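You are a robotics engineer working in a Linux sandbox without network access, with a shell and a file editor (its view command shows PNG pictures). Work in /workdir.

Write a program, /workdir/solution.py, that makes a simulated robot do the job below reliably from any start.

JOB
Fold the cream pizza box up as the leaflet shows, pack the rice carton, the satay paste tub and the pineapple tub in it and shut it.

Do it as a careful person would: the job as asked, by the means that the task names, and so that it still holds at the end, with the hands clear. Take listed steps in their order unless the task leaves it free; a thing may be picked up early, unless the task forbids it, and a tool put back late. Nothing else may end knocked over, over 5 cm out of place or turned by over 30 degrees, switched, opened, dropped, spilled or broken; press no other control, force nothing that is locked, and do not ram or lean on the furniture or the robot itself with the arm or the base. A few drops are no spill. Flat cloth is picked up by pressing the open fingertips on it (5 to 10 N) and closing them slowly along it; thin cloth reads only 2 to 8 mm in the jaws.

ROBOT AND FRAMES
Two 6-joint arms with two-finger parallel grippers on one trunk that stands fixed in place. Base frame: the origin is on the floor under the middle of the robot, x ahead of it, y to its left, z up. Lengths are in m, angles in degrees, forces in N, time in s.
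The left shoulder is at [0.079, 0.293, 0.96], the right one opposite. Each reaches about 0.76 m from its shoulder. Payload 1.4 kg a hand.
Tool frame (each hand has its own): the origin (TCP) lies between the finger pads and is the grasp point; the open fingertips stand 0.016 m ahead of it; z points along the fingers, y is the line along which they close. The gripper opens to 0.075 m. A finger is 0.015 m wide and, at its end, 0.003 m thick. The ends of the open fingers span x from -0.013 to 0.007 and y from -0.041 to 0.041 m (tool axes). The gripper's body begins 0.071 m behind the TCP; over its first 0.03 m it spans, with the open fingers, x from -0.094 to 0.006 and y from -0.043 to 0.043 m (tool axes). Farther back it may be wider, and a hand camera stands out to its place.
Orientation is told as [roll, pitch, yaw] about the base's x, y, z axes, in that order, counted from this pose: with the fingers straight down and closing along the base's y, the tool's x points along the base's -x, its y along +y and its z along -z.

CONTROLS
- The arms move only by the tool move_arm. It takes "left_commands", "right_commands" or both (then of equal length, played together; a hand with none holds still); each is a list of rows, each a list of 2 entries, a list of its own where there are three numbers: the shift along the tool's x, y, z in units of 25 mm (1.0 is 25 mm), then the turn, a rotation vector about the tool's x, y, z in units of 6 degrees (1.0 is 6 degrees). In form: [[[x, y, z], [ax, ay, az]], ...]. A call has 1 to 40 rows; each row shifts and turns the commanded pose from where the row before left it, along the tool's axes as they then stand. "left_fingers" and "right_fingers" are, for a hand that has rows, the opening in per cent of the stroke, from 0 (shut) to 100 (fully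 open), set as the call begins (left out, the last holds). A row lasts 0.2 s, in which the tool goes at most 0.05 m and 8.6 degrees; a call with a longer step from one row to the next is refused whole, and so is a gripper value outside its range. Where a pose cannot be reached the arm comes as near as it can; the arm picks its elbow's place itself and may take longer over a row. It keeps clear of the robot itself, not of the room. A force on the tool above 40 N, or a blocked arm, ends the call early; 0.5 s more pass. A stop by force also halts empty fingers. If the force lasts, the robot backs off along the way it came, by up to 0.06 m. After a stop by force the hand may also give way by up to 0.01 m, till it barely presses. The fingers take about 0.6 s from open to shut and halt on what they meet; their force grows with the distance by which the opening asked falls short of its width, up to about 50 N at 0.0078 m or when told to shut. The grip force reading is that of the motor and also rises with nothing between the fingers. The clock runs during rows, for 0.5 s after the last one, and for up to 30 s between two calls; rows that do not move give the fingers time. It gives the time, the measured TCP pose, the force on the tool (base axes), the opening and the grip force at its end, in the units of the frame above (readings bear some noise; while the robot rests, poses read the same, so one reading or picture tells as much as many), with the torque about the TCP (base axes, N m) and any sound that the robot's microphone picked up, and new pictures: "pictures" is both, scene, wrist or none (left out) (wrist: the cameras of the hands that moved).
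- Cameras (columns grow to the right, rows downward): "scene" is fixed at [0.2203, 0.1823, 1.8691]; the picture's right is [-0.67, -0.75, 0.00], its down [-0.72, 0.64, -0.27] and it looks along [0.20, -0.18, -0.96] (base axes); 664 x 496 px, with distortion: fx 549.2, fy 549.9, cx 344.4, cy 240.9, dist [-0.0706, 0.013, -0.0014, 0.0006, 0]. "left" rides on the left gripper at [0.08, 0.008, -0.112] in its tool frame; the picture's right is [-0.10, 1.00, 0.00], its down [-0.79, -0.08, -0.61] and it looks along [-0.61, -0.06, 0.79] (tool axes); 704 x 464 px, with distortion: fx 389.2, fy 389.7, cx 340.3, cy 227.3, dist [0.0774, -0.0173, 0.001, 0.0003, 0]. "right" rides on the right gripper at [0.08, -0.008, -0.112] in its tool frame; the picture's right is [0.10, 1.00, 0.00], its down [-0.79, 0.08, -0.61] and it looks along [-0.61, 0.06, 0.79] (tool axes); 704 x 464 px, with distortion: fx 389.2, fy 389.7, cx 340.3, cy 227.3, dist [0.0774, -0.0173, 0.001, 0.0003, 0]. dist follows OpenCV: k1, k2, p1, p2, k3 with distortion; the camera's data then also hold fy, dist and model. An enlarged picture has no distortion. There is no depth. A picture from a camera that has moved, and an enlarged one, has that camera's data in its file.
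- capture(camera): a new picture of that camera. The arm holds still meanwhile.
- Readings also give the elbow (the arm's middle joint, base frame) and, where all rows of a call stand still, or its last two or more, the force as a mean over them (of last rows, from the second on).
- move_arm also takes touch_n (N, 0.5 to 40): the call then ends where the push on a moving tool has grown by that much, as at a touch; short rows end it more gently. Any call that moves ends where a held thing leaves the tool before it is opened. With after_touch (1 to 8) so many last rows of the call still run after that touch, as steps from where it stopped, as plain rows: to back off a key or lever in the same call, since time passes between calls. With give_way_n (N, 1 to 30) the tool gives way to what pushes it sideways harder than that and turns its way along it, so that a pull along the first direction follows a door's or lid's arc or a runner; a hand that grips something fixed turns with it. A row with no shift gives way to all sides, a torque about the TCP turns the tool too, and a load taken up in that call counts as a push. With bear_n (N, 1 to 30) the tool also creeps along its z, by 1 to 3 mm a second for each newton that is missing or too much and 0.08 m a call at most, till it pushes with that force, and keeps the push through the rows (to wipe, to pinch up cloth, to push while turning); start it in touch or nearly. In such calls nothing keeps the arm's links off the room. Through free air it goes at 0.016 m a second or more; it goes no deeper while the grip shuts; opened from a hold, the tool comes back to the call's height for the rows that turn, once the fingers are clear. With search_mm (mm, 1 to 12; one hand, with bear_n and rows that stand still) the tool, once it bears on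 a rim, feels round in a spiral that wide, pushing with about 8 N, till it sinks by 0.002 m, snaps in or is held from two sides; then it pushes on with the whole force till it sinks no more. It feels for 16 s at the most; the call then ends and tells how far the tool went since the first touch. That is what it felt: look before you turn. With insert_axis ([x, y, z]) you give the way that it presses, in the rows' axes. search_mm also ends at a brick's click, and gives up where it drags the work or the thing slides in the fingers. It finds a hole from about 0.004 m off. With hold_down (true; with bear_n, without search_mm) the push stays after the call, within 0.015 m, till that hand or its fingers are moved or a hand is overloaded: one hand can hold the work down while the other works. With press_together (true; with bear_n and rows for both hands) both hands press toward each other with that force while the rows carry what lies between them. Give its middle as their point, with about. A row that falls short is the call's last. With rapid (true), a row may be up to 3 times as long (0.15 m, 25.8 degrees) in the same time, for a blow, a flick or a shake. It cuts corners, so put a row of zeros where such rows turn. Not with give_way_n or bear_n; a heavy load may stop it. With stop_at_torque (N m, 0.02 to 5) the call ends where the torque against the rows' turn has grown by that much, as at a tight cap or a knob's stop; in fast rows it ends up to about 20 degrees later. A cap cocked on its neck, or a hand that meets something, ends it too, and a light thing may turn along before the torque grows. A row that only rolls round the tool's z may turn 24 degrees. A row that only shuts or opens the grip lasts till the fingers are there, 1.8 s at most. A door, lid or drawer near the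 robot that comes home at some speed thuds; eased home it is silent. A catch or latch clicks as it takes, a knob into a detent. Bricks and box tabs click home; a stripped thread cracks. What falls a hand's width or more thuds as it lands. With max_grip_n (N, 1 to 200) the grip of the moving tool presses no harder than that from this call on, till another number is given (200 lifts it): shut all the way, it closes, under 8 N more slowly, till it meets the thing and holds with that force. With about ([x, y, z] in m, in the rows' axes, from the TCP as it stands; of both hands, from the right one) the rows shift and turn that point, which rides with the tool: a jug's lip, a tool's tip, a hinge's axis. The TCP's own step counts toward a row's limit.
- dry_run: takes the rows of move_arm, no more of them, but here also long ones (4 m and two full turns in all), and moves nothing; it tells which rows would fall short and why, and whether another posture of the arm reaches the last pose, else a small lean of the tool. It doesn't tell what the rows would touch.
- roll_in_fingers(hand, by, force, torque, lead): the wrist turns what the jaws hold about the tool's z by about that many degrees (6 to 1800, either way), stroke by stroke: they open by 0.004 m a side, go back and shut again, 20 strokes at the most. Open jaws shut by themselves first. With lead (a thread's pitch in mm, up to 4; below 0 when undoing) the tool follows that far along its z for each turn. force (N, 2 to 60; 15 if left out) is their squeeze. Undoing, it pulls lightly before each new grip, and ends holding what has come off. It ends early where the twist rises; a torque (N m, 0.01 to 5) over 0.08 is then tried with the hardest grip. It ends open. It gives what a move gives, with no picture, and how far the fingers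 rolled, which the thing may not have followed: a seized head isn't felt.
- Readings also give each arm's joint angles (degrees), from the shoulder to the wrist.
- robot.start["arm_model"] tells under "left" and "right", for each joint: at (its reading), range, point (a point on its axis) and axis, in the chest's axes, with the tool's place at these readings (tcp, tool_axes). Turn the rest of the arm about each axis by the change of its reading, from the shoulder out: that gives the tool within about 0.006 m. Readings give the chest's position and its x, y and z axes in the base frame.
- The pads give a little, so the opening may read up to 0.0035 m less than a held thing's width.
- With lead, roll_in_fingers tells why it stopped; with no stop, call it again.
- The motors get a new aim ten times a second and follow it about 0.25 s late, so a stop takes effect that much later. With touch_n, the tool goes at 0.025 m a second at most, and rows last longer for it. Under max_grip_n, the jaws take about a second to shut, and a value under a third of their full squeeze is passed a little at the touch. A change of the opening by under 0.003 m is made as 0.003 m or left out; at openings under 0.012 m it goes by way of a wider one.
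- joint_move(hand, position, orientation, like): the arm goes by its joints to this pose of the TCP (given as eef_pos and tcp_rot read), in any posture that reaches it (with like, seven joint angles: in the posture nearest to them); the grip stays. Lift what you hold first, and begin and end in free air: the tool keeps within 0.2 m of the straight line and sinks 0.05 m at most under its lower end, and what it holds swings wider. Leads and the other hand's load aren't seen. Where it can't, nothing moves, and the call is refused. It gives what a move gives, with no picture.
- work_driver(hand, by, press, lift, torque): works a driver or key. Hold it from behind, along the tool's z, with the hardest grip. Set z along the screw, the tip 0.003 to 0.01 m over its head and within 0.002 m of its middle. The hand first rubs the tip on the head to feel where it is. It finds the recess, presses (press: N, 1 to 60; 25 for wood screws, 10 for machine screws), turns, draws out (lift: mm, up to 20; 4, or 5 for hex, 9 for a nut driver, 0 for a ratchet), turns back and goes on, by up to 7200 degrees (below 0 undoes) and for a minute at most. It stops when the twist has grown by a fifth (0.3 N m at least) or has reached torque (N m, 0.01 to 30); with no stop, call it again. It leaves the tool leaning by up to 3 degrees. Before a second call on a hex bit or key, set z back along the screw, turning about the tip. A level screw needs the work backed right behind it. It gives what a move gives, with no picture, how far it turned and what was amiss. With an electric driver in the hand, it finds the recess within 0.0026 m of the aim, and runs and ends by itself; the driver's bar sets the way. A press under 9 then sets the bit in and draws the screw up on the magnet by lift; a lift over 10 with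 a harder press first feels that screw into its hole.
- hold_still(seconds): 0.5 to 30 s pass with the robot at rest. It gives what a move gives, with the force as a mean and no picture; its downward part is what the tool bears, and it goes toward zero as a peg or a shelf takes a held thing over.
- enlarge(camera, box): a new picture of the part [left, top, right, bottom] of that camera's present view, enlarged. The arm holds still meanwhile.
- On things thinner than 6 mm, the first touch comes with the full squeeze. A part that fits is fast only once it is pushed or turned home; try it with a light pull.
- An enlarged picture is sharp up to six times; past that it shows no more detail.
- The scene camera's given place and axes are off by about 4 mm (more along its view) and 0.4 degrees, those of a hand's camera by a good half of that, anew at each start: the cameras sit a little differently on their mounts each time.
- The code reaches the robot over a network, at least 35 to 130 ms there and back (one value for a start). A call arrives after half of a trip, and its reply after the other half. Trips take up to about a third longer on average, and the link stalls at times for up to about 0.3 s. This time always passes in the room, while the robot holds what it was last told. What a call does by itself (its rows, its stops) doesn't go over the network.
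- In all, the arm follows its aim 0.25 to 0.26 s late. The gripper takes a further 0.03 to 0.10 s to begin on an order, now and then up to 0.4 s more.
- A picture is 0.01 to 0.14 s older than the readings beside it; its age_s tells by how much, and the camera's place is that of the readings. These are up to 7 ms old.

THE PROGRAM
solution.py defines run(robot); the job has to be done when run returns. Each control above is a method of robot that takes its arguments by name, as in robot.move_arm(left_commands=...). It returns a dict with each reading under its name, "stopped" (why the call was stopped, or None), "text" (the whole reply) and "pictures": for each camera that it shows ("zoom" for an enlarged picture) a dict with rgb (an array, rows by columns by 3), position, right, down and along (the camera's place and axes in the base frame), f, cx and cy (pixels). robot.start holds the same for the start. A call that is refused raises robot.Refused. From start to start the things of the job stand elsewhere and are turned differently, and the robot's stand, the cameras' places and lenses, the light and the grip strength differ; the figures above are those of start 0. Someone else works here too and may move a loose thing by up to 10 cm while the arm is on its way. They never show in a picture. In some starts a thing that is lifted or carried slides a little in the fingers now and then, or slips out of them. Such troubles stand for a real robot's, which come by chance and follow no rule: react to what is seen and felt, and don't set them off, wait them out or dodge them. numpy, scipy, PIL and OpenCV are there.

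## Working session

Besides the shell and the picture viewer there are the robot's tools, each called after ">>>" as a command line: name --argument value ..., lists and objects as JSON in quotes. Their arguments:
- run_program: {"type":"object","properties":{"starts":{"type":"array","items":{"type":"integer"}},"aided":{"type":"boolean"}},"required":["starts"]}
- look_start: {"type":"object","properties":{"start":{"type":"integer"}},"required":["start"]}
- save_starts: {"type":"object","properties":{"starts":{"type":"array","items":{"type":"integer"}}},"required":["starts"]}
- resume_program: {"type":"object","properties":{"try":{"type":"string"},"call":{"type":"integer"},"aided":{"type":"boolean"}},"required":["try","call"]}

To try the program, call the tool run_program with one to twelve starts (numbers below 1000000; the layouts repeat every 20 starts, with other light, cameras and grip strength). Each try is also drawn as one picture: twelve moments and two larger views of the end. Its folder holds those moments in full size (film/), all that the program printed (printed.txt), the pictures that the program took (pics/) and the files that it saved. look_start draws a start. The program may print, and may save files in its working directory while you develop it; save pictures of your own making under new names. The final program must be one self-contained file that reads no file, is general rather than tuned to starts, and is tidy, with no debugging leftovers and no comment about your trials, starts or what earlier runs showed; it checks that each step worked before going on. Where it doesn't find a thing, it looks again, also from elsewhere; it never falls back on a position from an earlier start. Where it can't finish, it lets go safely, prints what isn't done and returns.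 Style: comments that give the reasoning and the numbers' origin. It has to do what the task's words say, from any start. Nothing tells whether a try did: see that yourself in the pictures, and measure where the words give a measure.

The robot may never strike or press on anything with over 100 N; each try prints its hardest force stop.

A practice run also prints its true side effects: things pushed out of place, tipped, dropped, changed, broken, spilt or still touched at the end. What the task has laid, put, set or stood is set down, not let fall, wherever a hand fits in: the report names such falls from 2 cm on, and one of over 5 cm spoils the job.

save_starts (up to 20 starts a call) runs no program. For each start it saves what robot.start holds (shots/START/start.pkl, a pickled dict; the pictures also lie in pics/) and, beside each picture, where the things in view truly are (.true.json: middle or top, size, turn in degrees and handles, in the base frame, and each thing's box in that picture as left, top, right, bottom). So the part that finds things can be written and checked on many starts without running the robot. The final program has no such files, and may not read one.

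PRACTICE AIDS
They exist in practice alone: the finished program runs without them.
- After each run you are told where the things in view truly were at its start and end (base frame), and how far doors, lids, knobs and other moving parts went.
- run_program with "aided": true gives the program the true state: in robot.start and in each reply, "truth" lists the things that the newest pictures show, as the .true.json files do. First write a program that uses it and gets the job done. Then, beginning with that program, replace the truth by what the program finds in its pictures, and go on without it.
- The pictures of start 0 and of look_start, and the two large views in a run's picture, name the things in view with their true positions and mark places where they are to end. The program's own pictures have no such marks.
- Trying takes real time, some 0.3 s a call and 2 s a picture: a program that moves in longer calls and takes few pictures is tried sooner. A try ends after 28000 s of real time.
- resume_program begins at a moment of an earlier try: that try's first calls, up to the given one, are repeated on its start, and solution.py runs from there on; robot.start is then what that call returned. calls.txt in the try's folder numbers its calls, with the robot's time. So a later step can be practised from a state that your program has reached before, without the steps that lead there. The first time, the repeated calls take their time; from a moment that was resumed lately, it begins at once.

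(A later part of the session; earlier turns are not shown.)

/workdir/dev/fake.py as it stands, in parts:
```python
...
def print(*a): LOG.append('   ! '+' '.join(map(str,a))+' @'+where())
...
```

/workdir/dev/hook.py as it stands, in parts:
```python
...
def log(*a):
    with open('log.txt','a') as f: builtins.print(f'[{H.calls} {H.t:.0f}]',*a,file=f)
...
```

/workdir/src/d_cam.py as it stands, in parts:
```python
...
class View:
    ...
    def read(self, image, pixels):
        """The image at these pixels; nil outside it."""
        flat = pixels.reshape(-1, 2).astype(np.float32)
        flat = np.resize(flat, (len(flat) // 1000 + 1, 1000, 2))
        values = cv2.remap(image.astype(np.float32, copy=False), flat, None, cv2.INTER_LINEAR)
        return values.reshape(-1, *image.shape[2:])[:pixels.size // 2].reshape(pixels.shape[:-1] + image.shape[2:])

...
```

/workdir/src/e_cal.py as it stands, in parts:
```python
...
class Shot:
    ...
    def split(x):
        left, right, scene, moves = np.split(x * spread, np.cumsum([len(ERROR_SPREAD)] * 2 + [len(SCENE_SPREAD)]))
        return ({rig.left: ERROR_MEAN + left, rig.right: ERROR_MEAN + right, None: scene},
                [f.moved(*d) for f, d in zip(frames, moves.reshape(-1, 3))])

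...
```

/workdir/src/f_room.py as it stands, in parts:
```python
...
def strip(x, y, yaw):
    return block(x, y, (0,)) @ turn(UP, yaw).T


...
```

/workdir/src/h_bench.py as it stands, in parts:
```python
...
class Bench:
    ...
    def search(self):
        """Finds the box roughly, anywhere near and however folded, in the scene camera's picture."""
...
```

```bash
cd /workdir && grep -E "  true" runs/103_start21/log.txt | awk 'NR>22' | cut -c1-170 | awk 'NR%2==0' | head -40; grep -E "  true" runs/103_start23/log.txt | tail -4 | cut -c1-170; ls runs/103_start21/pics | tail -60 | tr '\n' ' '
```

```text
[440 673]   true [ 0.373  0.194 -0.983  0.   ] B2 L-2 s-89 fe-77 be--42 s+74 fe+87 be+93 | err -1.5 1.7 0.1 0.4 fl-3 s--4 cpu 0.4
[478 727]   true [ 0.373  0.194 -1.153  0.   ] B2 L-2 s-84 fe-77 be-92 s+74 fe+87 be+93 | err -0.3 0.7 0.1 0.4 I+3 cpu 0.4
[498 758]   true [0.36  0.199 5.17  0.   ] F27 B2 L-2 s-85 fe-77 be-92 s+74 fe+86 be+92 | err 1.2 -1.1 -0.4 -0.5  cpu 0.4
[540 814]   true [0.36  0.199 5.    0.   ] F54 T48 I2 B2 L-2 s-91 fe-88 be-92 s+80 fe+87 be+92 | err 2.5 -2.3 -0.0 -1.3 B+3 fe--15 cpu 0.5
[601 893]   true [0.36  0.197 4.292 0.   ] F89 T87 I92 B2 L-2 s-91 fe-90 be-92 s+89 fe+90 be+92 | err 1.1 -1.0 0.0 -0.6 T+11 s--4 fe-+4 be-+5 w--3 fe+-4 cpu 1.0
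[622 926]   true [0.358 0.196 4.148 0.   ] F89 T87 I92 B21 s-92 fe-90 be-90 s+89 fe+90 be+92 | err 0.4 0.4 0.2 -0.1 T+3 s--3 w--4 cpu 0.9
[641 951]   true [ 0.405  0.103 -0.133  0.   ] F90 T87 I93 B20 s-92 fe-90 be-90 s+89 fe+90 be+92 | err -0.7 -2.2 0.1 -0.0 T+4 fe++5 cpu 0.1
[665 1004]   true [ 0.394  0.05  54.988  9.957] F90 T87 I93 B34 s-92 fe-90 be-90 s+89 fe+90 be+92 | err -0.9 0.3 -0.2 -0.1 I-5 fe++9 cpu 0.1
[690 1044]   true [ 0.417  0.074 33.867 14.   ] F90 T87 I93 B34 fl-7 s-92 fe-90 be-90 s+89 fe+90 be+92 w+88 | err 0.3 -2.3 0.2 -0.6 F+4 I-5 fe-+7 fe++11 cpu 0.2
[717 1088]   true [ 0.416  0.092 -0.133  0.   ] F90 T87 I93 B34 fl-2 s-92 fe-90 be-90 w-88 s+89 fe+90 be+92 w+88 | err 0.3 -1.9 -0.3 -0.0 I-6 s--3 fe-+6 fe++6 cpu 0.1
[757 1137]   true [ 0.417  0.092 -0.133  0.   ] F89 T86 I92 B29 fl70 s-92 fe-90 be-90 w-88 s+89 fe+90 be+92 w+88 | err 1.0 -1.1 -0.1 -0.1 T+3 I-7 s--4 fe-+5 w--5 fe++6 cp
[790 1180]   true [ 0.417  0.093 -0.303  0.   ] F89 T86 I92 B28 fl70 s-92 fe-90 be-90 w-88 s+89 fe+90 be+92 w+88 | err 1.4 2.3 0.1 -1.0 T+6 I-4 fe-+4 w--5 fe++4 cpu 0.5
[824 1216]   true [ 0.417  0.093 -0.303  0.   ] F89 T86 I92 B28 fl70 s-92 fe-90 be-90 w-88 s+89 fe+90 be+92 w+88 | err 1.8 -0.2 -0.3 -0.1 T+4 I-7 s--4 fe-+5 be-+4 w--4 fe
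[855 1273]   true [  0.434   0.081 -12.133   0.   ] F89 T86 I93 B44 L19 fl70 s-92 fe-90 be-92 w-86 s+89 fe+90 be+93 w+88 | err 1.1 1.0 0.3 -0.5 I-9 B+3 fe-+6 be-+3 fe++5 
[874 1299]   true [ 0.389  0.105 -0.133  0.   ] F90 T86 I95 B43 L19 fl70 s-92 fe-90 be-92 w-86 s+89 fe+90 be+93 w+88 | err -1.2 0.4 -0.2 -0.0 I-13 fe-+4 fe++6 cpu 0.2
[887 1316]   true [ 0.388  0.105 -0.133  0.   ] F89 T85 I94 B43 L19 fl70 s-92 fe-90 be-92 w-86 s+89 fe+90 be+93 w+88 | err -0.1 -0.2 -0.2 -0.1 T+5 I-12 fe-+4 w--3 fe++7 c
[917 1364]   true [  0.406   0.092 -12.477   0.   ] F89 T85 I94 B44 L20 fl70 s-91 fe-90 be-92 w-82 s+89 fe+90 be+93 w+88 | err 1.1 0.5 -0.0 -0.2 T+10 I-10 cpu 0.5
[942 1398]   true [ 0.361  0.103 -0.133  0.   ] F89 T84 I95 B44 L20 fl70 s-91 fe-90 be-92 w-82 s+89 fe+90 be+92 w+88 | err 0.2 2.3 -0.4 0.5 F+6 T+10 I-11 fe-+6 be-+6 fe++
[972 1444]   true [  0.381   0.093 -13.549   0.   ] F89 T84 I95 B44 L21 fl70 s-89 fe-90 be-92 w-76 s+89 fe+90 be+93 w+88 | err 1.4 -0.3 0.1 -0.6 T+12 I-10 fe-+6 fe++6 be+
[992 1472]   true [ 0.378  0.104 -0.133  0.   ] F90 T85 I96 B44 L21 fl70 s-89 fe-90 be-92 w-76 s+89 fe+90 be+92 w+88 | err 0.2 -2.5 -0.0 -0.0 T+13 I-9 fe-+8 fe++5 cpu 0.2
[1005 1489]   true [ 0.378  0.104 -0.133  0.   ] F89 T84 I95 B44 L20 fl70 s-89 fe-90 be-92 w-76 s+89 fe+90 be+92 w+88 | err 0.3 0.5 0.3 -0.3 T+18 I-7 fl-5 fe-+7 fe++6 cpu
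[741 1080]   true [0.389 0.082 9.173 0.   ] F89 T84 I94 B29 fl68 s-90 fe-90 be-90 w-88 s+89 fe+90 be+92 w+88 | err -0.4 -0.5 -0.9 -0.0 T+8 I-8 fe-+4 fe+-6 cpu 0.7
[755 1094]   true [0.389 0.082 9.173 0.   ] F89 T84 I94 B29 fl68 s-90 fe-90 be-90 w-88 s+89 fe+90 be+92 w+88 | err -0.2 -1.1 -1.1 -0.4 T+9 I-7 fe+-4 cpu 0.6
[759 1101]   true [0.389 0.082 9.173 0.   ] F89 T84 I94 B29 fl68 s-90 fe-90 be-90 w-88 s+89 fe+90 be+92 w+88 | err -0.6 0.9 -0.9 -0.2 T+8 I-9 fe+-4 cpu 0.6
[801 1159]   true [0.39  0.08  8.173 0.   ] F89 T85 I94 B88 L93 fl86 s-90 fe-90 be-90 w-88 s+90 fe+90 be+91 w+88 | err -1.3 -1.6 -0.7 -0.3 T+7 I-8 fl+4 fe-+4 fe+-4 cpu 7.
881_right.json 881_right.png 882_zoom.json 882_zoom.png 903_scene.json 903_scene.png 904_zoom.json 904_zoom.png 906_left.json 906_left.png 908_right.json 908_right.png 909_zoom.json 909_zoom.png 912_right.json 912_right.png 913_zoom.json 913_zoom.png 925_left.json 925_left.png 927_left.json 927_left.png 928_zoom.json 928_zoom.png 933_left.json 933_left.png 936_right.json 936_right.png 937_zoom.json 937_zoom.png 940_right.json 940_right.png 941_zoom.json 941_zoom.png 962_scene.json 962_scene.png 963_zoom.json 963_zoom.png 965_left.json 965_left.png 967_right.json 967_right.png 968_zoom.json 968_zoom.png 971_right.json 971_right.png 972_zoom.json 972_zoom.png 985_left.json 985_left.png 987_left.json 987_left.png 988_zoom.json 988_zoom.png 993_left.json 993_left.png 996_right.json 996_right.png 997_zoom.json 997_zoom.png 
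```

```bash
cd /workdir && cat > /tmp/sd.py <<'E'
import re,glob,sys
for d in sorted(glob.glob('/workdir/runs/10[123]_start*')):
    L=open(d+'/log.txt').read().splitlines(); last=None; out=[]
    for l in L:
        if '  true [' in l and 'spot' not in l and 'room' not in l: last=l.split('|')[0]
        for key in ('rock_tray front','curl_front','lock_front','raise_lid','] shut'):
            if key in l and last:
                g=lambda k:(re.search(r' '+re.escape(k)+r'(-?\d+)',last) or [0,'?'])[1]
                out.append(f"{key.strip('] ')[:4]} {g('s-')}/{g('s+')} e{g('fe-')}/{g('fe+')}")
    print(d.split('/')[-1],' | '.join(out))
E
python3 /tmp/sd.py; cat src/j_tray.py
```

```text
101_start11 rock 88/78 e91/91 | curl 88/78 e89/90 | lock 90/84 e89/89 | lock 90/84 e89/89 | rais 91/89 e90/90 | shut 91/89 e90/90
101_start13 rock 86/78 e86/84 | curl 86/78 e87/83 | lock 90/84 e87/84 | lock 90/84 e87/84 | rais 91/89 e90/90 | shut 91/89 e90/90
101_start15 rock 90/78 e77/92 | curl 90/78 e85/91 | lock 90/84 e87/89 | lock 90/84 e87/89 | rais 91/89 e90/90 | shut 91/89 e90/90
101_start16 rock 84/79 e79/92 | curl 83/80 e79/88 | lock 90/85 e87/92 | lock 90/84 e87/92 | rais 91/89 e90/90 | shut 91/89 e90/90
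101_start17 rock 89/78 e91/81 | curl 89/78 e90/81 | lock 90/85 e89/83 | lock 90/85 e89/83 | lock 90/85 e89/83 | lock 90/85 e89/83 | rais 91/89 e90/90 | shut 90/89 e90/90
101_start18 rock 81/77 e84/91 | curl 81/77 e84/90 | lock 89/83 e87/91 | lock 89/83 e87/91 | lock 89/83 e87/91 | lock 89/83 e87/91 | rais 91/89 e90/90 | shut 91/89 e90/90
101_start19 rock 80/77 e87/102 | curl 80/77 e87/101 | lock 83/83 e87/102 | lock 83/83 e87/102 | rais 91/89 e90/90 | shut 91/89 e90/90
101_start9 rock 88/79 e80/86 | curl 88/79 e81/85 | lock 90/86 e87/86 | lock 90/86 e87/86 | lock 90/86 e87/86 | rais 90/89 e90/90
102_start0 rock 82/79 e79/91 | curl 82/79 e79/90 | lock 90/84 e87/90 | lock 90/84 e87/90 | rais 90/89 e90/90 | shut 90/89 e90/90
102_start10 rock 88/77 e87/91 | curl 89/77 e87/91 | lock 90/84 e87/89 | lock 90/84 e87/89 | lock 90/84 e87/89 | rais 91/89 e90/90 | shut 91/89 e90/90
102_start3 rock 84/68 e90/91 | curl 88/68 e87/90 | lock 90/75 e89/91 | lock 90/75 e90/91 | lock 90/75 e90/92 | lock 90/75 e90/92 | lock 90/75 e90/91
102_start4 rock 90/81 e91/83 | curl 90/81 e90/83 | lock 90/87 e90/85 | lock 90/87 e90/85 | rais 91/89 e90/90 | shut 91/89 e90/90
102_start6 rock 89/80 e86/84 | curl 88/81 e85/85 | lock 90/86 e87/84 | lock 90/86 e87/84 | lock 90/86 e87/84 | rais 91/89 e90/90
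102_start7 rock 84/77 e81/92 | rock 84/81 e80/64 | curl 84/76 e81/78 | lock 90/82 e87/82 | lock 90/82 e87/82 | lock 90/82 e87/82 | rais 90/89 e90/90 | shut 90/89 e90/90
102_start8 rock 84/79 e80/92 | curl 84/79 e80/91 | lock 90/84 e87/88 | lock 90/84 e87/88 | lock 90/84 e87/88 | rais 90/89 e90/90 | shut 90/89 e90/90
102_start9 rock 79/80 e77/87 | curl 79/80 e77/86 | lock 90/86 e87/87 | lock 90/86 e87/87 | lock 90/86 e87/87 | rais 90/89 e90/90 | shut 90/89 e90/90
103_start21 rock 84/74 e77/87 | curl 85/74 e77/86 | lock 91/80 e88/87 | lock 91/80 e88/87 | rais 92/89 e90/90 | shut 92/89 e90/90 | shut 92/89 e90/90 | shut 91/89 e90/90 | shut 89/89 e90/90
103_start22 rock 90/78 e89/94 | curl 91/78 e88/93 | lock 90/82 e89/88 | lock 90/82 e89/88 | rais 91/89 e90/90 | shut 91/89 e90/90
103_start23 rock 83/77 e77/92 | curl 84/77 e78/91 | lock 90/82 e87/92 | lock 90/82 e87/92 | rais 90/89 e90/90 | shut 90/89 e90/90
103_start25 rock 88/77 e92/95 | curl 88/77 e89/94 | lock 90/84 e89/89 | lock 90/84 e89/89 | rais 90/89 e90/90 | shut 90/89 e90/90
103_start26 
103_start27 rock 84/78 e79/90 | rock 84/82 e78/65 | curl 84/77 e79/79 | lock 90/83 e87/83 | lock 90/83 e87/83 | lock 90/83 e87/83 | rais 91/89 e90/90 | shut 91/89 e90/90
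103_start32 rock 87/78 e94/87 | curl 87/79 e92/79 | lock 90/85 e89/87 | lock 90/85 e89/87 | lock 90/85 e89/87 | rais 91/89 e90/90 | shut 91/89 e90/90
103_start34 rock 88/78 e79/95 | curl 88/78 e80/94 | lock 90/85 e87/90 | lock 90/88 e90/90 | lock 90/88 e90/90 | rais 91/89 e90/90


# ------------------------------------------------------------------------------------------------ folding the tray
# A crease keeps about 0.58 of what it has been bent beyond 14 degrees. The long ones take about 0.25 N m, an ear's
# 0.07 N m; the forces below are these over the lever, plus what keeps a pad from slipping (friction about 1).

def plan_tip(bench, box, s):
    """A flat side is too short to be lifted by its edge against its crease. So it is held down instead, and the whole
    blank is swung up about that crease by the opposite edge, at five times the lever."""
    frame, far, rise = box.frame, 'side' + MARK[-s], A([0, 3, 6, 10, 15, 21, 28, 35, 42, 50])
    d, pivot, swing = s * frame.ex, frame.at(s * 81.5, 0, 1.5), turn(s * frame.ey, rise)
    rest = box.cloud(apart_from('side' + MARK[s])) - pivot
    card = np.vstack([pivot + rest @ turn(s * frame.ey, a).T for a in (25, 58)])
    forces = apply(swing, d * col(np.interp(rise, (20, 50), (7, 4))) + UP * col(np.minimum(2, rise / 5)))
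    options = []
    for middle in (30, -20):    # the push has to aim at the holding finger, or the blank spins about it
        pads = Pads(d, 0.06, (8, 14), LEANS, (middle - 30, middle, middle + 30))
        edge = box.at(far, np.c_[-s * 126.3 + 0 * pads.place, pads.place, 1 + 0 * pads.place])
        points = pivot + apply(swing, (edge - pivot)[:, None]) - UP * np.clip(0.0448 * sind(box[far]), 0, 0.01)
        cost = 0.05 * abs(pads.tilt - 14) + 0.03 * pads.lean + 0.015 * abs(pads.place - 20)
        # The crease levers the side up about its outer part, which therefore has to lie on the table.
        spots = [(s * 94, y, 0.02 * abs(y - 30)) for y in (middle - 20, middle, middle + 20)
                 if bench.room.inside(frame.at(s * 118, y, 0)) > 0]
        options += [(Ways(arm, bench.room, pads.R, pads.tip, points, forces, cost, 0.06, 0.03 * UP - BESIDE * d,
                          (3, 0.04 * UP - AWAY * d)), holds(arm.other, bench.room, frame, spots, -20 * UP, card))
                    for arm in bench.arms if spots]
    return pair(options)


def tip_blank(bench, s):
    way, hold = planned(bench, plan_tip, s)
    out, side = -s * bench.box.frame.ex, 'side' + MARK[s]
    with held_down(bench, hold):
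        catch_edge(bench, way, out, bench.box['side' + MARK[-s]] < 5)
        way.arm.move(*way.aims[1:], step=0.01, rest=5)
        ease_back(way, 3, out)
    bench.look({side: (0, 21, 45)})


def plan_side(bench, box, s):
    """A pad takes the side's edge from outside, then its face, and lays it nearly flat on the base."""
    frame, side, out = box.frame, 'side' + MARK[s], s * box.frame.ex
    angles = np.r_[np.arange(box[side], 171, 12), 176]
    along, normal = out * col(cosd(angles)) + UP * col(sind(angles)), UP * col(cosd(angles)) - out * col(sind(angles))
    edge = 44.8 * along - 1.5 * normal - (UP + sind(8) * out) * col(np.interp(angles, (60, 90), (16, 9)))
    face = col(np.interp(angles, (90, 130, 176), (36, 38, 36))) * along - 2.5 * normal
    path = edge + (face - edge) * col(np.clip((angles - 78) / 12, 0, 1))
    path[:, 2] = np.maximum(path[:, 2], 0.5)
    forces = col(np.interp(angles, (60, 100), (6, 7.5))) * normal - col(np.interp(angles, (20, 60), (4, 0))) * along
    others = box.raised(apart_from(side))
    card = np.vstack([others] + [box.bent({side: a}).cloud(family(side)) for a in (90, 115, 140, 170)])
    options, sprung = [], int(np.searchsorted(angles, 88))
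    for arm in bench.arms:      # each hand keeps to its own end of the box
        pads = Pads(-out, 0.045, (4, 8, 12), LEANS, (20, 45, 65))
        points = frame.at(s * 81.5, 0, 1.5) + (path + (arm.side * col(pads.place) * frame.ey)[:, None]) / 1000
        cost = 0.1 * abs(pads.tilt - 8) + 0.02 * pads.lean + 0.02 * pads.place
        spots = [(s * x, -arm.side * y, 0.03 * y + 0.04 * (15 - x)) for x in (15, -10) for y in (15, 40, 65)]
        options.append((Ways(arm, bench.room, pads.R, pads.tip, points, forces, cost, 0.045, 0.03 * UP + 0.012 * out,
                             (sprung, 0.04 * UP + AWAY * out), others, 0.014, 0.002),
                        holds(arm.other, bench.room, frame, spots, 4 * out - 22 * UP, card)))
    return *pair(options), sprung


def raise_side(bench, s):
    way, hold, sprung = planned(bench, plan_side, s)
    arm, first, out = way.arm, way.aims[0], s * bench.box.frame.ex
    with held_down(bench, hold):
        bench.approach(way)
        arm.move(first.off(0.012 * out))
        arm.settle()
        arm.move(first.off(force=-4 * out), step=0.005)
        arm.lead(way.aims)
        arm.push(way.aims[-1].off(force=-18 * UP - 4 * out), step=0.01, rest=8)
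        arm.move(*[aim.off() for aim in way.aims[:sprung:-1]], way.aims[sprung].off(AWAY * out), way.exit, step=0.012)
    # Pressed on the front and back walls, the ears may have been bent outward.
    ears = [{f'{end} ear{MARK[s]}': (-45, -7, 10)} for end in ('front', 'back')]
    bench.look({'side' + MARK[s]: (5, 83, 110)}, *ears)


# The shut fingers' edges, as points about the tip (mm): whichever of them leads is what meets a panel.
FINGER_EDGES = np.vstack([np.linspace((x, s * y, 0), (far, s * wide, back), 34) for s in (-1, 1)
                          for x, y, far, wide, back in ((6, 3, 7, 25, -68), (-6, 3, -94, 20, -51),
                                                        (0, 3, -30, 25, -68), (-6, 0, -94, 0, -51))])


def leading(points, panel):
    """Of each row of points (flat frame), the one that meets the panel first when they come from outside."""
    return points[np.arange(len(points)), np.where(panel.depth(points) > 0, points[..., 2], -99).argmax(-1)]


def plan_ear(bench, box, ear):
    """Shut fingertips sweep the ear round from outside, low down, so that they do not tip the side outward."""
    frame, s, end = box.frame, 1 if ear[-1] == '+' else -1, 1 if 'back' in ear else -1
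    angles = steps(min(box[ear], 60) - 16, 156, 20)
    R, lean, follow = upright_hands(frame, (0, 12, 24, 36), range(0, 360, 30), range(0, 360, 20), range(4))
    R = turn(UP, s * end * 0.3 * np.outer(follow, angles - 70)) @ R[:, None]
    reachable = [ik(arm.foot, frame.at(s * 60, end * 80, 35), R[:, [0, -1]])[1].min(1) > -15 for arm in bench.arms]
    R, lean, follow = (v[np.any(reachable, 0)] for v in (R, lean, follow))
    spot, swept = A([s * 95, end * 124, 0]), box.bent({ear: angles})
    panel_axes = swept.placed(ear)[0]
    contact = np.stack([leading(spot + FINGER_EDGES @ np.swapaxes(R[:, k], 1, 2) @ panel_axes[k], PANELS[ear])
                        for k in range(len(angles))], 1)
    points = swept.at(ear, spot) - contact[..., 2:] * panel_axes[..., 2] / 1000
    lever = abs(contact[..., 1]) - 83.5
    tipping = (abs(contact[..., 0]) - 81.5) / np.maximum(lever, 1) * cosd(angles)   # torque on the side, to the ear's
    cost = 6 * np.maximum(tipping.max(1) - 0.35, 0) + 1.5 * np.maximum(-tipping.min(1) - 0.35, 0) + \
        0.1 * contact[..., 2].mean(1) + 0.01 * lean + 0.15 * follow
    keep, sprung = (lever.min(1) > 18) & (cost < 9), int(np.searchsorted(angles, 58))
    others = box.raised(apart_from(ear))
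    card = np.vstack([others] + [box.bent({ear: a}).cloud([ear]) for a in (60, 110, 150)])
    spots = [(x, -end * y, 0.005 * abs(y - 50) + 0.01 * abs(x)) for x in (-35, 0, 35) for y in (15, 50, 108)]
    return *pair((Ways(arm, bench.room, R[keep], TIP, points[keep], 1.5 * panel_axes[..., 2], cost[keep], 0.0,
                       0.05 * UP, (sprung, 0.05 * UP), others),
                  holds(arm.other, bench.room, frame, spots, -12 * UP, card, (0, 20, 40)))
                 for arm in bench.arms), sprung


def fold_ear(bench, ear):
    way, hold, sprung = planned(bench, plan_ear, ear)
    arm, side = way.arm, PANELS[ear].parent
    with held_down(bench, hold):
        bench.approach(way)
        arm.move(way.aims[0].off())
        arm.settle(1)
        arm.lead(way.aims[1:], tries=2)
        bench.rig.wait(5)       # the crease gives a little more while it is held
        arm.move(*[aim.off() for aim in way.aims[sprung:][::-1]], way.exit, step=0.02)
    bench.look({side: (bench.box[side] - 25, bench.box[side] - 4, bench.box[side] + 8), ear: (-45, 88, 115)})


def plan_rock(bench, box, wall):
    """Flat card gives a pad next to no hold. So the tray is pinched by an ear and rocked over the wall's crease: the
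    table then bends the wall, which afterwards stands up enough for a finger to get under it."""
    frame, end, rise = box.frame, 1 if wall == 'back' else -1, steps(0, 56, 7.5)
    pivot, swing = frame.at(0, end * 86.5, 1.5), turn(-end * frame.ex, rise)
    pads, options = Pads(frame.ey, 0.0, (0,), (-12, -6, 0, 6, 12, 18, 25, 32)), []
    for s in (-1, 1):
        ear = f'{wall} ear{MARK[s]}'
        point = box.bent({ear: 90}).at(ear, (s * 99, end * 108, 1.5))
        clear = hand_gap(point - pads.R @ TIP, pads.R, 0.036, box.raised(apart_from(ear)))
        keep = clear > 0.005
        cost = (0.04 * abs(pads.lean) - 100 * np.minimum(clear, 0.012) + 1.2)[keep]
        options += [Ways(arm, bench.room, swing @ pads.R[keep, None], TIP, pivot + swing @ (point - pivot),
                         -UP * col(np.interp(rise, (0, 14), (2, 9))), cost + 2 * (arm.side != end), 0.036, 0.045 * UP,
                         (0, 0.045 * UP)) for arm in bench.arms]
    return cheapest(*options),


def pinch_card(bench, way):
    arm, aim = way.arm, way.aims[0].off()
    bench.approach(way)
    bench.confirm(arm)
    arm.move(aim.off(0.75 * (way.hover.p - aim.p)))
    arm.settle()
    arm.move(aim, step=0.01)
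    arm.settle(1)
    if not 0.001 < arm.grip(0.0, max_grip_n=200) < 0.006:       # the card reads 2 mm
        raise Setback('the card is not between the fingers')


def rock_tray(bench, wall):
    way, = planned(bench, plan_rock, wall)
    card = (bench.box.cloud() - way.aims[0].p) @ way.aims[0].R
    bench.rest(way.arm.other, np.vstack([aim.p + card @ aim.R.T for aim in way.aims]))
    pinch_card(bench, way)
    with suppress(Setback):     # whatever ends the rocking, the tray has first to be set down again
        way.arm.move(*way.aims, step=0.012, rest=10)
    reached = np.argmin([norm(turned(way.arm.now().R, aim.R)) for aim in way.aims])
    way.arm.move(*[aim.off(force=aim.force / 3) for aim in way.aims[reached::-1]], way.aims[0].off(), step=0.02)
    way.arm.grip(0.03, rest=2)
    way.arm.move(way.exit, step=0.015)
    bench.look({wall: (-2, 21, 45)})


def plan_push(bench, box, path, lean=25):
    """The leading fingertip's way along a path: y and z (mm), its push along y and z (N), the fingers' opening (mm)
    and how far they point toward the box (degrees). The hand leans aside by lean at the most."""
    frame, pads = box.frame, Pads(box.frame.ey, 0.0, (0, lean // 4), np.linspace(-lean, lean, 5), (-40, -10, 20))
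    y, z, _, _, opening, tilt = path.T
    middles = frame.at(np.c_[0 * y, y - opening / 2 * cosd(tilt), z - opening / 2 * sind(tilt)])
    cost = 0.2 * pads.tilt + 0.08 * abs(pads.lean) + 0.03 * abs(pads.place + 10)
    card = np.vstack([box.raised(), box.bent({'front': 90, 'top': 0, 'inner': 0}).cloud(family('front'))])
    spots = [(x, y, 0.01 * abs(y - 30) + 0.01 * abs(x)) for x in (-35, 0, 35) for y in (5, 30, 55)]
    walls, enter = box.raised(['side-', 'side+', 'back ear-', 'back ear+']), 0.02 * (UP - frame.ey)
    return pair((Ways(arm, bench.room, turn(frame.ex, tilt) @ pads.R[:, None], pads.tip,
                      middles + (col(pads.place) * frame.ex)[:, None] / 1000, path[:, 2:4] @ [frame.ey, UP], cost,
                      opening[0] / 1000, enter, (-1, UP * (0.105 - z[-1] / 1000)), walls, 0.0, 0.006),
                 holds(arm.other, bench.room, frame, spots, -2 * frame.ey - 14 * UP, card)) for arm in bench.arms)


# Pushed over in one go, the front strip would drive the ears inward and jam on them. So it is first only curled into
# a hook, and let go. The hook then comes down on the ears from above while the wall still leans out, which presses
# them level. The other finger brings the wall upright, and the first takes the inner wall down. A hook that has been
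# closed before hangs low; the first finger must not get under its edge, so it stays high while the other pushes.
CURL = [(-112, 84, 3, 1, 0, 8), (-84, 84, 3, 0, 0, 0), (-70, 81, 4, -1, 0, 0), (-59, 77, 4.5, -2, 0, 0),
        (-52, 70, 3.5, -4, 0, 0), (-51, 62, 1, -6, 0, 0), (-55, 54, -1, -7, 0, 0), (-58, 45, -2, -8, 0, 0)]
UNCURL = [(-62, 62, 0, -2, 0, 0), (-80, 76, 0, 0, 0, 0), (-112, 84, 0, 0, 0, 0)]
OPEN_HOOK = [(-116, 80, 0, 0, 56, 0), (-90, 78, 0, 0, 56, 0), (-72, 72, 1, -1, 56, 0), (-57, 61, 1, -2, 56, 0),
             (-52, 51, 1, -3, 56, 0), (-49, 42, 1, -5, 51, 0)]
LOW_HOOK = [(-85, 74, 0, 0, 64, 45), (-62, 72, 3, 2, 64, 45), (-50, 73, 6, 1, 64, 45), (-44, 72, 7, 0, 62, 45),
            (-53, 56, 6, -1, 44, 36), (-52, 45, 3, -4, 41, 18)]
LOCK = [(-50, 36, 0, -5, 41, 0), (-54, 32, 0, -6, 35, 0), (-58, 24, 0, -6, 30, 0), (-62, 15, 0, -4, 26, 0)]
WEDGED = [(-61, 62, 0, 0, 41, 0), (-61, 21, 0, 0, 41, 0)]       # the inner wall is down, its tabs beside their slots


def hook(box):
    """How far the inner wall is turned over against the front wall."""
    return box['top'] + box['inner']


def plan_curl(bench, box):
    """The shut fingers first point under the strip's edge, and come upright as it rises."""
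    rise = steps(min(box['front'], 55), 62, 9)
    push, tilt = np.minimum((rise - rise[0]) / 4, 3), np.interp(rise, (30, 62), (28, 16))
    start = np.c_[-87 - 95 * cosd(rise), 95 * sind(rise) - 11, push, push / 2, 0 * rise, tilt]
    return plan_push(bench, box, np.vstack([start, CURL, UNCURL]))


def curl_front(bench):
    way, hold = planned(bench, plan_curl)
    arm, curl, uncurl = way.arm, -len(CURL + UNCURL), -len(UNCURL)
    with held_down(bench, hold):
        bench.approach(way)
        arm.move(way.aims[0].off(-0.02 * bench.box.frame.ey))
        arm.settle()
        arm.move(*way.aims[:curl + 1], step=0.005)
        arm.lead(way.aims[curl + 1:uncurl - 3], most=10, stuck=0.011)
        arm.lead(way.aims[uncurl - 3:uncurl], most=24)      # coming down on the ears, it also draws the sides upright
        bench.rig.wait(3)
        arm.move(*way.aims[uncurl:], way.exit, step=0.015)
    bench.look({'front': (5, 54, 75), 'top': (-5, 52, 85)})


def lock_path(box):
    if hook(box) > 90:
        return A(WEDGED if box['front'] > 78 and hook(box) > 135 else LOW_HOOK + LOCK, float)
    path = A(OPEN_HOOK + LOCK, float)
    path[:5, 1] -= 0.45 * max(hook(box) - 55, 0) * A([1, 1, 0.75, 0.45, 0.25])      # its edge sinks 0.45 mm a degree
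    return path


def lock_front(bench):
    path = lock_path(bench.box)
    try:        # a leaning hand gets a poorer hold on the inner wall
        way, hold = planned(bench, plan_push, path, 12)
    except NoWay:
        way, hold = planned(bench, plan_push, path)
    arm, clicks = way.arm, bench.rig.clicks
    with held_down(bench, hold):
        bench.approach(way)
        arm.move(way.aims[0])
        arm.settle()
        for aim, opening in zip(way.aims[1:], path[1:, 4] / 1000):
            if opening < 0.04 and arm.now().point[2] > TABLE + 0.044:       # the outer finger would land on the wall
                break
            if abs(opening - arm.read('finger_gap')) > 0.003:
                arm.grip(opening, aim, rest=0, max_grip_n=30)
            arm.lead([aim], tries=2, most=17)
        if arm.now().point[2] < TABLE + 0.027:
            seat_inner_wall(bench, arm, way.aims[-1])
        arm.move(arm.now().off(0.02 * UP), way.exit, step=0.015)
    if bench.rig.clicks > clicks:
        bench.box = bench.box.bent(TRAY)
        bench.look({'front': (40, 90, 95)})
    else:
        bench.look({'front': (0, 55, 95), 'inner': (-30, 35, 130)})


def seat_inner_wall(bench, arm, last):
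    """The inner wall's tabs scrape over the base, so the fingers rise as they shut; if it jams, they take it lower
    down, at a longer lever. Under a push from above and an easing grip it then creeps till the tabs find their slots;
    a fingertip on the wall's top seats it fully."""
    frame, clicks = bench.box.frame, bench.rig.clicks
    x, _, height = frame.local(last.point)

    def jaws(y, z, push=0):
        return Aim.at(frame.at(x, y, z), last.R, -push * UP, last.tip)

    arm.grip(0.024, jaws(-77, height - 3), max_grip_n=200)
    for lift in (2, 2, 5, 8):
        if arm.grip(0.0, jaws(-82, height + 3, -lift), 5) < 0.0115:     # the double wall reads 9 mm
            break
        height = 7
        arm.grip(0.032, jaws(-74, height, 9), 4)
    else:
        return
    if arm.now().point[2] < TABLE + 0.014:      # they need room to slide down
        arm.grip(0.018, jaws(-82, 10))
        arm.move(jaws(-82, 24, -3))
        arm.grip(0.0, jaws(-82, 21))
    for push, squeezes in ((14, (18, 13, 10, 7, 4)), (22, (30, 18, 13, 10, 7, 4))):
        for squeeze in squeezes:
            arm.grip(0.0, jaws(-82, 18, push), 4, max_grip_n=squeeze)
        if bench.rig.clicks > clicks:
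            break
    arm.push(arm.now(), step=0.01)      # opened under the push, the fingers would dart down
    arm.grip(0.026, max_grip_n=15)
    arm.move(jaws(-82, 68))
    arm.grip(0.0, jaws(-83, WALL + CARD + 15), max_grip_n=200)
    arm.settle(1)
    arm.move(jaws(-83, WALL + CARD), jaws(-83, WALL + CARD, 18), step=0.008, rest=3)
    arm.move(jaws(-83, 68), step=0.015)


TRAY = dict.fromkeys(family('front') + family('side-') + family('side+'), 90.0)
```

```bash
cd /workdir && dev/lg 103_start26 | cut -c1-220 | head -40; grep -E "room edge|calibrated" runs/103_start26/log.txt runs/102_start6/log.txt | cut -c1-260; cat src/k_place.py src/i_ways.py
```

```text
===== 103_start26

[41 86] !! finding the blank and what lies round it: the hands do not see the blank where it was thought to be
[41 86] back_off
[86 185] calibrated 11 blank [0.261 0.205 28.323 0.] true [0.266 0.206 28.093 0.]
[90 199] slide [0.33 0.243 -4. 0.]
[91 207] ~ lay_out/step/bring/slide/approach/go/play None ["left short: row 13 (row 13: the arm would meet the robot's body; short by 0.015 m and 7.0 degrees)"]  -> 261,205,28  -> 332,247,1
[114 238] slide [0.33 0.243 -4. 0.]  -> 332,244,-2
[156 320] calibrated 21 blank [0.329 0.244 -1.5 0.] true [0.337 0.244 -1.881 0.]
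[156 320] tip_blank 1
[156 320] !! folding the side+: there is no place on the table where the arms can do it
[156 320] back_off  -> 329,244,-2
[171 356] tip_blank 1
[171 356] !! folding the side+: there is no place on the table where the arms can do it
[171 356] back_off
[186 385] tip_blank 1
[186 385] !! folding the side+: there is no place on the table where the arms can do it
[186 385] back_off
[201 414] tip_blank 1
[201 414] !! folding the side+: there is no place on the table where the arms can do it
[201 414] back_off
[217 446] Traceback (most recent call last):    File "solution.py", line 3070, in run
    File "solution.py", line 2866, in fold_tray
    File "solution.py", line 2844, in bend_to
    File "solution.py", line 2840, in insist
    raise GiveUp(what)
    <run_path>.GiveUp: folding the side+

[217 446] END real 500 cpu 84 mem 358 true [0.329 0.244 -1.5 0.]
runs/103_start26/log.txt:[86 185] calibrated 11 blank [ 0.261  0.205 28.323  0.   ] true [ 0.266  0.206 28.093  0.   ]
runs/103_start26/log.txt:[90 199] room edge [0.127 0.322 3.    0.   ] leaflet [0.506 0.031 3.    0.   ] board [  0.34   -0.107 141.      0.   ] [array([  0.282,  -0.172, 140.   ,   0.   ]), array([ 0.394, -0.04 ,  0.   ,  0.   ]), array([ 0.339, -0.104,  0.   
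runs/103_start26/log.txt:[156 320] calibrated 21 blank [ 0.329  0.244 -1.5    0.   ] true [ 0.337  0.244 -1.881  0.   ]
runs/102_start6/log.txt:[86 172] calibrated 11 blank [ 0.264  0.206 28.113  0.   ] true [ 0.266  0.206 28.093  0.   ]
runs/102_start6/log.txt:[90 185] room edge [ 0.16  -0.241  3.     0.   ] leaflet [0.509 0.035 1.5   0.   ] board [  0.34   -0.106 138.      0.   ] [array([  0.284,  -0.17 , 141.   ,   0.   ]), array([ 0.396, -0.041,  0.   ,  0.   ]), array([ 0.342, -0.105,  0.
runs/102_start6/log.txt:[158 300] calibrated 21 blank [ 0.337  0.245 -0.971 -0.   ] true [ 0.338  0.244 -1.023  0.   ]


# ------------------------------------------------------------------------------------------------- moving the box

def over_table(box):
    """How far (m) the box's middle has to lie inside the table's edge: by its base, and by most of its near side as
    long as that has yet to be creased."""
    return 0.094 if box['side-'] > 8 else 0.11


def between(start, goal, step=0.012):
    count = int(max(norm(goal.place[:2] - start.place[:2]) / step, abs(goal.place - start.place)[2:].max() / 3)) + 2
    return [Frame(*place) for place in np.linspace(start.place, goal.place, count)]


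def fits(bench, box, spare=0.012):
    return bench.room.inside(box.frame.origin) > over_table(box) + spare and bench.room.box_gap(box) > spare


def sweeps_clear(bench, box, goal):
    least = min(0.008, bench.room.box_gap(box) - 0.002)
    return all(bench.room.box_gap(box.put(frame)) > least for frame in between(box.frame, goal, 0.02))


def places(bench, box, yaws, tilts=(0,), near=0.3, spare=0.012, strain=None):
    """Frames where the box fits, with their cost, cheapest first: both arms do best midway between their shoulders,
    0.32 m ahead of them. near weighs the distance from where the box is; the first of the yaws is preferred.
    strain gives a further cost for many frames at once."""
    spots = A(grid(np.arange(0.32, 0.5, 0.01), np.arange(-0.02, 0.3, 0.0125), yaws, tilts))
    spots = spots[:, bench.room.inside(Frame(*spots).origin) > over_table(box) + spare]
    samples = box.frame.local(thinned(box.cloud(), 0.05))
    x, y, yaw, _ = spots = spots[:, bench.room.gap(Frame(*col(spots)).at(samples)).min(1) > spare]
    cost = 100 * (np.hypot(x - 0.385, 0.6 * (y - 0.05)) + near * norm(np.c_[x, y] - box.frame.place[:2]))
    cost += 0.1 * abs(yaw - yaws[0]) + (strain(Frame(*spots)) if strain and len(x) else 0)
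    for i in np.argsort(cost)[:np.isfinite(cost).sum()]:
        if fits(bench, box.put(Frame(*spots[:, i])), spare):
            yield Frame(*spots[:, i]), cost[i]


def best_place(bench, box, plan, candidates, most, enough, failed=()):
    """Of up to most places, unlike each other and those that have failed, the one where plan comes cheapest. Stops
    when enough of them do."""
    tried, good = list(failed), []
    for frame, cost in candidates:
        if all(abs((frame.place - other.place) / [0.025, 0.03, 6, 4]).max() > 1 for other in tried):
            tried.append(frame)
            try:
                good.append((plan(bench, box.put(frame))[0].cost + 0.5 * cost, len(tried), frame))
            except NoWay:
                pass
            if len(tried) == most or len(good) == enough:
                break
    if not good:
        raise NoWay('there is no place on the table where the arms can do it')
    return min(good)[2]


FLAT_YAWS = (-4, -11, 3)    # with the lid toward the left arm and the front toward the right one


def make_way_for(bench, plan, yaws):
    """Slides the box to where a plan can be carried out."""
    bring(bench, best_place(bench, bench.box, plan, places(bench, bench.box, yaws), 20, 3))


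def planned(bench, plan, *args):
    """The plan for a step on the blank, which is first slid to a better place if the arms cannot do it here."""
    if fits(bench, bench.box, 0.003):
        with suppress(NoWay):
            return plan(bench, bench.box, *args)
    yaw = bench.box.frame.place[2]      # without a turn, one finger can do it
    make_way_for(bench, lambda *at: plan(*at, *args), (yaw, *FLAT_YAWS) if abs(yaw) < 18 else FLAT_YAWS)
    return plan(bench, bench.box, *args)


def drags(arm, bench, frames, spots):
    """Ways to drag the blank with a fingertip. Card slides on the table at half the friction that a pad has on it."""
    R, lean, place = upright_hands(frames[0], (0, 20, 40), range(0, 360, 45), range(0, 360, 45), range(len(spots)))
    points = A([frame.at(np.c_[spots, [CARD] * len(spots)]) for frame in frames]).swapaxes(0, 1)[place]
    keep = hand_gap(points[:, 0] - R @ TIP, R, 0.0, bench.box.raised()) > 0.01
    travel = np.gradient(points, axis=1)
    forces = 3.7 * travel / col(norm(travel) + 2e-4) - 7 * UP
    on_table = bench.room.inside(points).min(1) > 0.015
    keep, cost = keep & on_table, 0.03 * lean + 0.5 * place
    return Ways(arm, bench.room, R[keep], TIP, points[keep], forces[keep], cost[keep], leave=(-1, 0.03 * UP))


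def plan_slide(bench, goal):
    """One finger only shifts the blank; to turn it takes one on the lid and one at the front."""
    frames = between(bench.box.frame, goal)
    if goal.place[2] == bench.box.frame.place[2]:
        return [cheapest(*(drags(arm, bench, frames, [(0, 0), (-45, 45), (-45, -45)]) for arm in bench.arms))]
    front = [(0, -110), (-45, -110)] if bench.box['front'] < 3 else []
    return pair([(drags(bench.left, bench, frames, [(0, 215), (0, 160), (-45, 160)]),
                  drags(bench.right, bench, frames, front + [(0, -30), (-35, -30)]))], together=True)


def slide(bench, goal):
    """Slides the blank to the goal, or to a stopover from where that can be done."""
    box, here = bench.box, bench.box.frame.place
    goal = Frame(*goal.place[:2], here[2]) if abs(goal.place[2] - here[2]) < 3.5 else goal
    offsets = np.stack(grid(*[np.arange(-0.06, 0.16, 0.02)] * 2), -1)
    stopovers = [Frame(*goal.place[:2] + d, yaw) for d in offsets[np.argsort(norm(offsets))]
                 for yaw in {here[2], goal.place[2]} if norm(goal.place[:2] + d - here[:2]) > 0.025 or yaw != here[2]]
    for leg in [goal] + stopovers:
        if bench.room.inside(leg.origin) > 0.05 and bench.room.box_gap(box.put(leg)) > 0.008 and \
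                sweeps_clear(bench, box, leg) and sweeps_clear(bench, box.put(leg), goal):
            try:
                ways = plan_slide(bench, leg)
                break
            except NoWay:
                continue
    else:
        raise NoWay('the blank cannot be slid to where the arms can work on it')
    for way in ways:
        bench.approach(way)
        way.arm.busy = True
    bench.confirm(ways[0].arm)
    for way in ways:
        way.arm.move(way.aims[0].off(0.008 * UP))
        way.arm.settle(1)
    bench.rig.move({w.arm: [w.aims[0].off(), w.aims[0].off(force=-7 * UP)] for w in ways}, {}, 0.004)
    bench.rig.move({w.arm: w.aims for w in ways}, {}, 0.049)
    for way in ways:
        way.arm.lead(way.aims[-1:])
        way.arm.busy = False
    bench.box = box.put(leg)
    bench.rig.move({w.arm: [w.aims[-1].off(force=-4 * UP), w.aims[-1].off(), w.exit] for w in ways}, {}, 0.012)
    bench.look()


def bring(bench, goal):
    for attempt in range(5):
        off = abs(bench.box.frame.place - goal.place)
        if norm(off[:2]) < 0.008 + 0.004 * attempt and off[2] < 3.5 + attempt and fits(bench, bench.box, 0.004):
            return
        slide(bench, goal)


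# ------------------------------------------------------------------------------------ choosing hands and postures
# Each step says where a fingertip has to go and how hard it has to push. Which hand does it, and how that hand is
# turned, is chosen among some thousand candidates, since two hands at one small box leave little room.

def upright_hands(frame, leans, towards, spins, places=(0,)):
    """Tool axes with the camera's side toward spin, leaned toward a direction; with the lean and place of each."""
    lean, toward, spin, place = grid(leans, towards, spins, places)
    keep = (lean > 0) | (toward == towards[0])
    lean, toward, spin, place = lean[keep], toward[keep] + frame.place[2], spin[keep] + frame.place[2], place[keep]
    return turn(heading(toward + 90), lean) @ axes(-UP, heading(spin)), lean, place.astype(int)


class Pads:
    """Candidate postures in which one finger's pad faces along the level direction d.

    tilt: how far the fingers point along d; lean: how far the hand leans aside, camera low; place: a free number.
    """

    def __init__(self, d, opening, tilts, leans, places=(0,), sides=(-1, 1)):
        self.tilt, self.lean, side, self.place = grid(tilts, leans, sides, places)
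        z, x = d * col(sind(self.tilt)) - UP * col(cosd(self.tilt)), col(side) * np.cross(UP, d)
        c, s = col(cosd(self.lean)), col(sind(self.lean))
        self.R = axes(z * c - x * s, x * c + z * s)
        self.tip = np.c_[0.005 * np.sign(self.lean), -np.sign(self.R[:, :, 1] @ d) * opening / 2, 0.015 + 0 * side]


class Way:
    """One arm's part in a step: it comes through the air to hover, works through the aims and ends at exit."""

    def __init__(self, arm, opening, aims, cost, bodies, number):
        self.arm, self.opening, self.cost, self.bodies, self.number = arm, opening, cost, bodies, number
        self.hover, *self.aims, self.exit = aims


class Ways:
    """Of the candidates (first axis) for leading the tool point tip through points (second axis), those that the arm
    can go, cheapest first.

    It begins at enter from the first point, and ends at leave[1] from point number leave[0]. card: points of the
    box that the hand has to keep clear of, except within spare of the tip. but: an item that it may touch.
    """

    def __init__(self, arm, room, R, tip, points, forces, cost, opening=0.0, enter=0.03 * UP, leave=(0, 0.03 * UP),
                 card=NO_LOAD, spare=0.0, clear=0.003, but=None):
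        shape = len(R), points.shape[-2], 3
        rows = np.r_[0, :shape[1], leave[0]]
        R = np.broadcast_to(R if R.ndim == 4 else R[:, None], shape + (3,))[:, rows]
        tip, points, forces = (np.broadcast_to(v, shape)[:, rows] for v in (tip[..., None, :], points, forces))
        points[:, 0] += enter
        points[:, -1] += leave[1]
        forces[:, [0, -1]] = 0
        p = points - apply(R, tip)
        q, margin = ik(arm.foot, p, R)
        low = (p[..., 2:] + R[..., 2, :] @ HAND_CORNERS.T).min((1, 2)) - TABLE
        i = np.flatnonzero((margin.min(1) > 5) & (low > 0.012))
        posture = Posture(arm.foot, q[i])
        pull = posture.pull(forces[i], tip[i])
        pushed = arm.as_read(q[i]) + pull
        margin = np.minimum(margin[i], np.minimum(pushed - Q_MIN, Q_MAX - pushed).min(-1) + 3).min(1)
        offset = norm(apply(posture.J[..., :3, :], np.radians(pull)))
        unused = (slack(norm(forces[i])) - offset).min(1)     # friction may ask for another 20 to 30 mm
        bodies = np.stack([posture.capsules(opening), Posture(arm.told, pushed).capsules(opening)], 1)
        tight = body_gap(bodies).min((1, 2))
        cost = (cost + np.zeros(len(p)))[i] + 0.3 * np.maximum(15 - margin, 0) + 30 * offset.max(1) + \
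            100 * np.maximum(0.03 - unused, 0) + 250 * np.maximum(0.015 - tight, 0) + \
            sum(3 * (abs(q[i, 1] - old).max(1) < 15) for old in arm.shunned)
        k = np.flatnonzero((margin > 5) & (unused > 0) & (tight > 0.003))
        k = k[np.argsort(cost[k])][:1200]
        k = k[(room.gap(beads(bodies[k, 0]), but) - BEAD_RADIUS).min((1, 2)) > 0.004]
        for part in np.array_split(card[np.argsort(-card[:, 2])], len(card) // 150 + 1):
            for j in range(1, shape[1] + 1):
                at = i[k], j
                k = k[hand_gap(p[at], R[at], opening, part, tip[at], spare) > clear]
        self.arm, self.opening, self.cost, self.bodies, self.numbers = arm, opening, cost[k], bodies[k], i[k]
        self.poses = [v[i[k]] for v in (p, R, forces, tip)]

    def __getitem__(self, k):
        aims = [Aim(*v) for v in zip(*(v[k] for v in self.poses))]
        return Way(self.arm, self.opening, aims, self.cost[k], self.bodies[k], self.numbers[k])


def pair(options, together=False):
    """The cheapest two ways, one for each arm, that keep apart: by 12 mm if possible.

    The second arm stands at its one aim while the first works, unless they move together.
    """
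    best, found = 40, None
    for first, second in options:
        last = first.bodies.shape[2] - 1
        rows = sorted(range(last + 1), key=lambda j: j not in (last - 1, last // 2))
        checks = [(kind, j, j if together else 1) for j in rows for kind in (0, 1)] + [(0, last, -1)]
        for w, own in enumerate(first.cost[:20]):
            left, gap = np.arange(len(second.cost)), np.ones(len(second.cost))
            for kind, j, k in checks + [(None,) * 3]:
                cost = own + second.cost[left] + 1000 * np.maximum(0.012 - gap, 0)
                keep = (cost < best) & (gap > 0.002)
                left, gap, cost = left[keep], gap[keep], cost[keep]
                if not len(left):
                    break
                if kind is None:
                    best, found = cost.min(), (first[w], second[left[cost.argmin()]])
                    found[0].cost = best
                else:
                    gap = np.minimum(gap, arms_gap(second.bodies[left, kind, k], first.bodies[w, kind, j]))
    if not found:
        raise NoWay('the two hands find no room')
    return found


def cheapest(*options):
    options = [ways for ways in options if len(ways.cost)]
    if not options:
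        raise NoWay('no posture reaches')
    return min(options, key=lambda ways: ways.cost[0])[0]


def holds(arm, room, frame, spots, force, card, leans=(0, 15, 30, 45)):
    """Ways to hold the box down with shut fingertips at one of the spots: x, y (mm) and a cost."""
    R, lean, place = upright_hands(frame, leans, range(0, 360, 45), range(0, 360, 30), range(len(spots)))
    x, y, cost = A(spots, float)[place].T
    return Ways(arm, room, R, TIP, frame.at(np.c_[x, y, CARD + 0 * x])[:, None], force, cost + 0.02 * lean,
                card=thinned(card[card[:, 2] > TABLE + 0.005], 0.006), clear=0.005)


@contextmanager
def held_down(bench, hold):
    """One hand presses the box on the table for as long as the other works."""
    arm, aim = hold.arm, hold.aims[0]
    bench.approach(hold)
    bench.confirm(arm)
    arm.move(aim.off(0.008 * UP))
    arm.settle()
    arm.move(aim.off(), aim.off(force=-5 * UP), step=0.004)
    arm.move(aim, step=0.01)
    with bench.staying(arm):
        yield
    arm.move(aim.off(force=-2 * UP), hold.exit, step=0.012)


def catch_edge(bench, way, out, flat):
    """Sets a fingertip down beside a cut edge, on the table if the card lies flat, and brings its pad to bear on it."""
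    arm, aim, down = way.arm, way.aims[0], -2.0 * UP * flat
    bench.approach(way)
    beside = out * ((way.hover.p - aim.p) @ out)
    arm.move(aim.off(beside + 0.008 * UP))
    arm.settle()
    arm.move(aim.off(beside), aim.off(beside, down), step=0.003)
    arm.move(aim.off(force=aim.force + down), step=0.004)


def ease_back(way, to, out):
    """Lets the card spring back slowly as far as aim number to, and leaves it sideways."""
    aims = [aim.off(force=aim.force / 2) for aim in way.aims[:to:-1]]
    way.arm.move(*aims, way.aims[to].off(AWAY * out), way.exit, step=0.02)


BESIDE, AWAY = 0.009, 0.018     # m from an edge at which a finger comes down and goes up: over twice the aiming error
LEANS = (0, 15, 30, 42)
```

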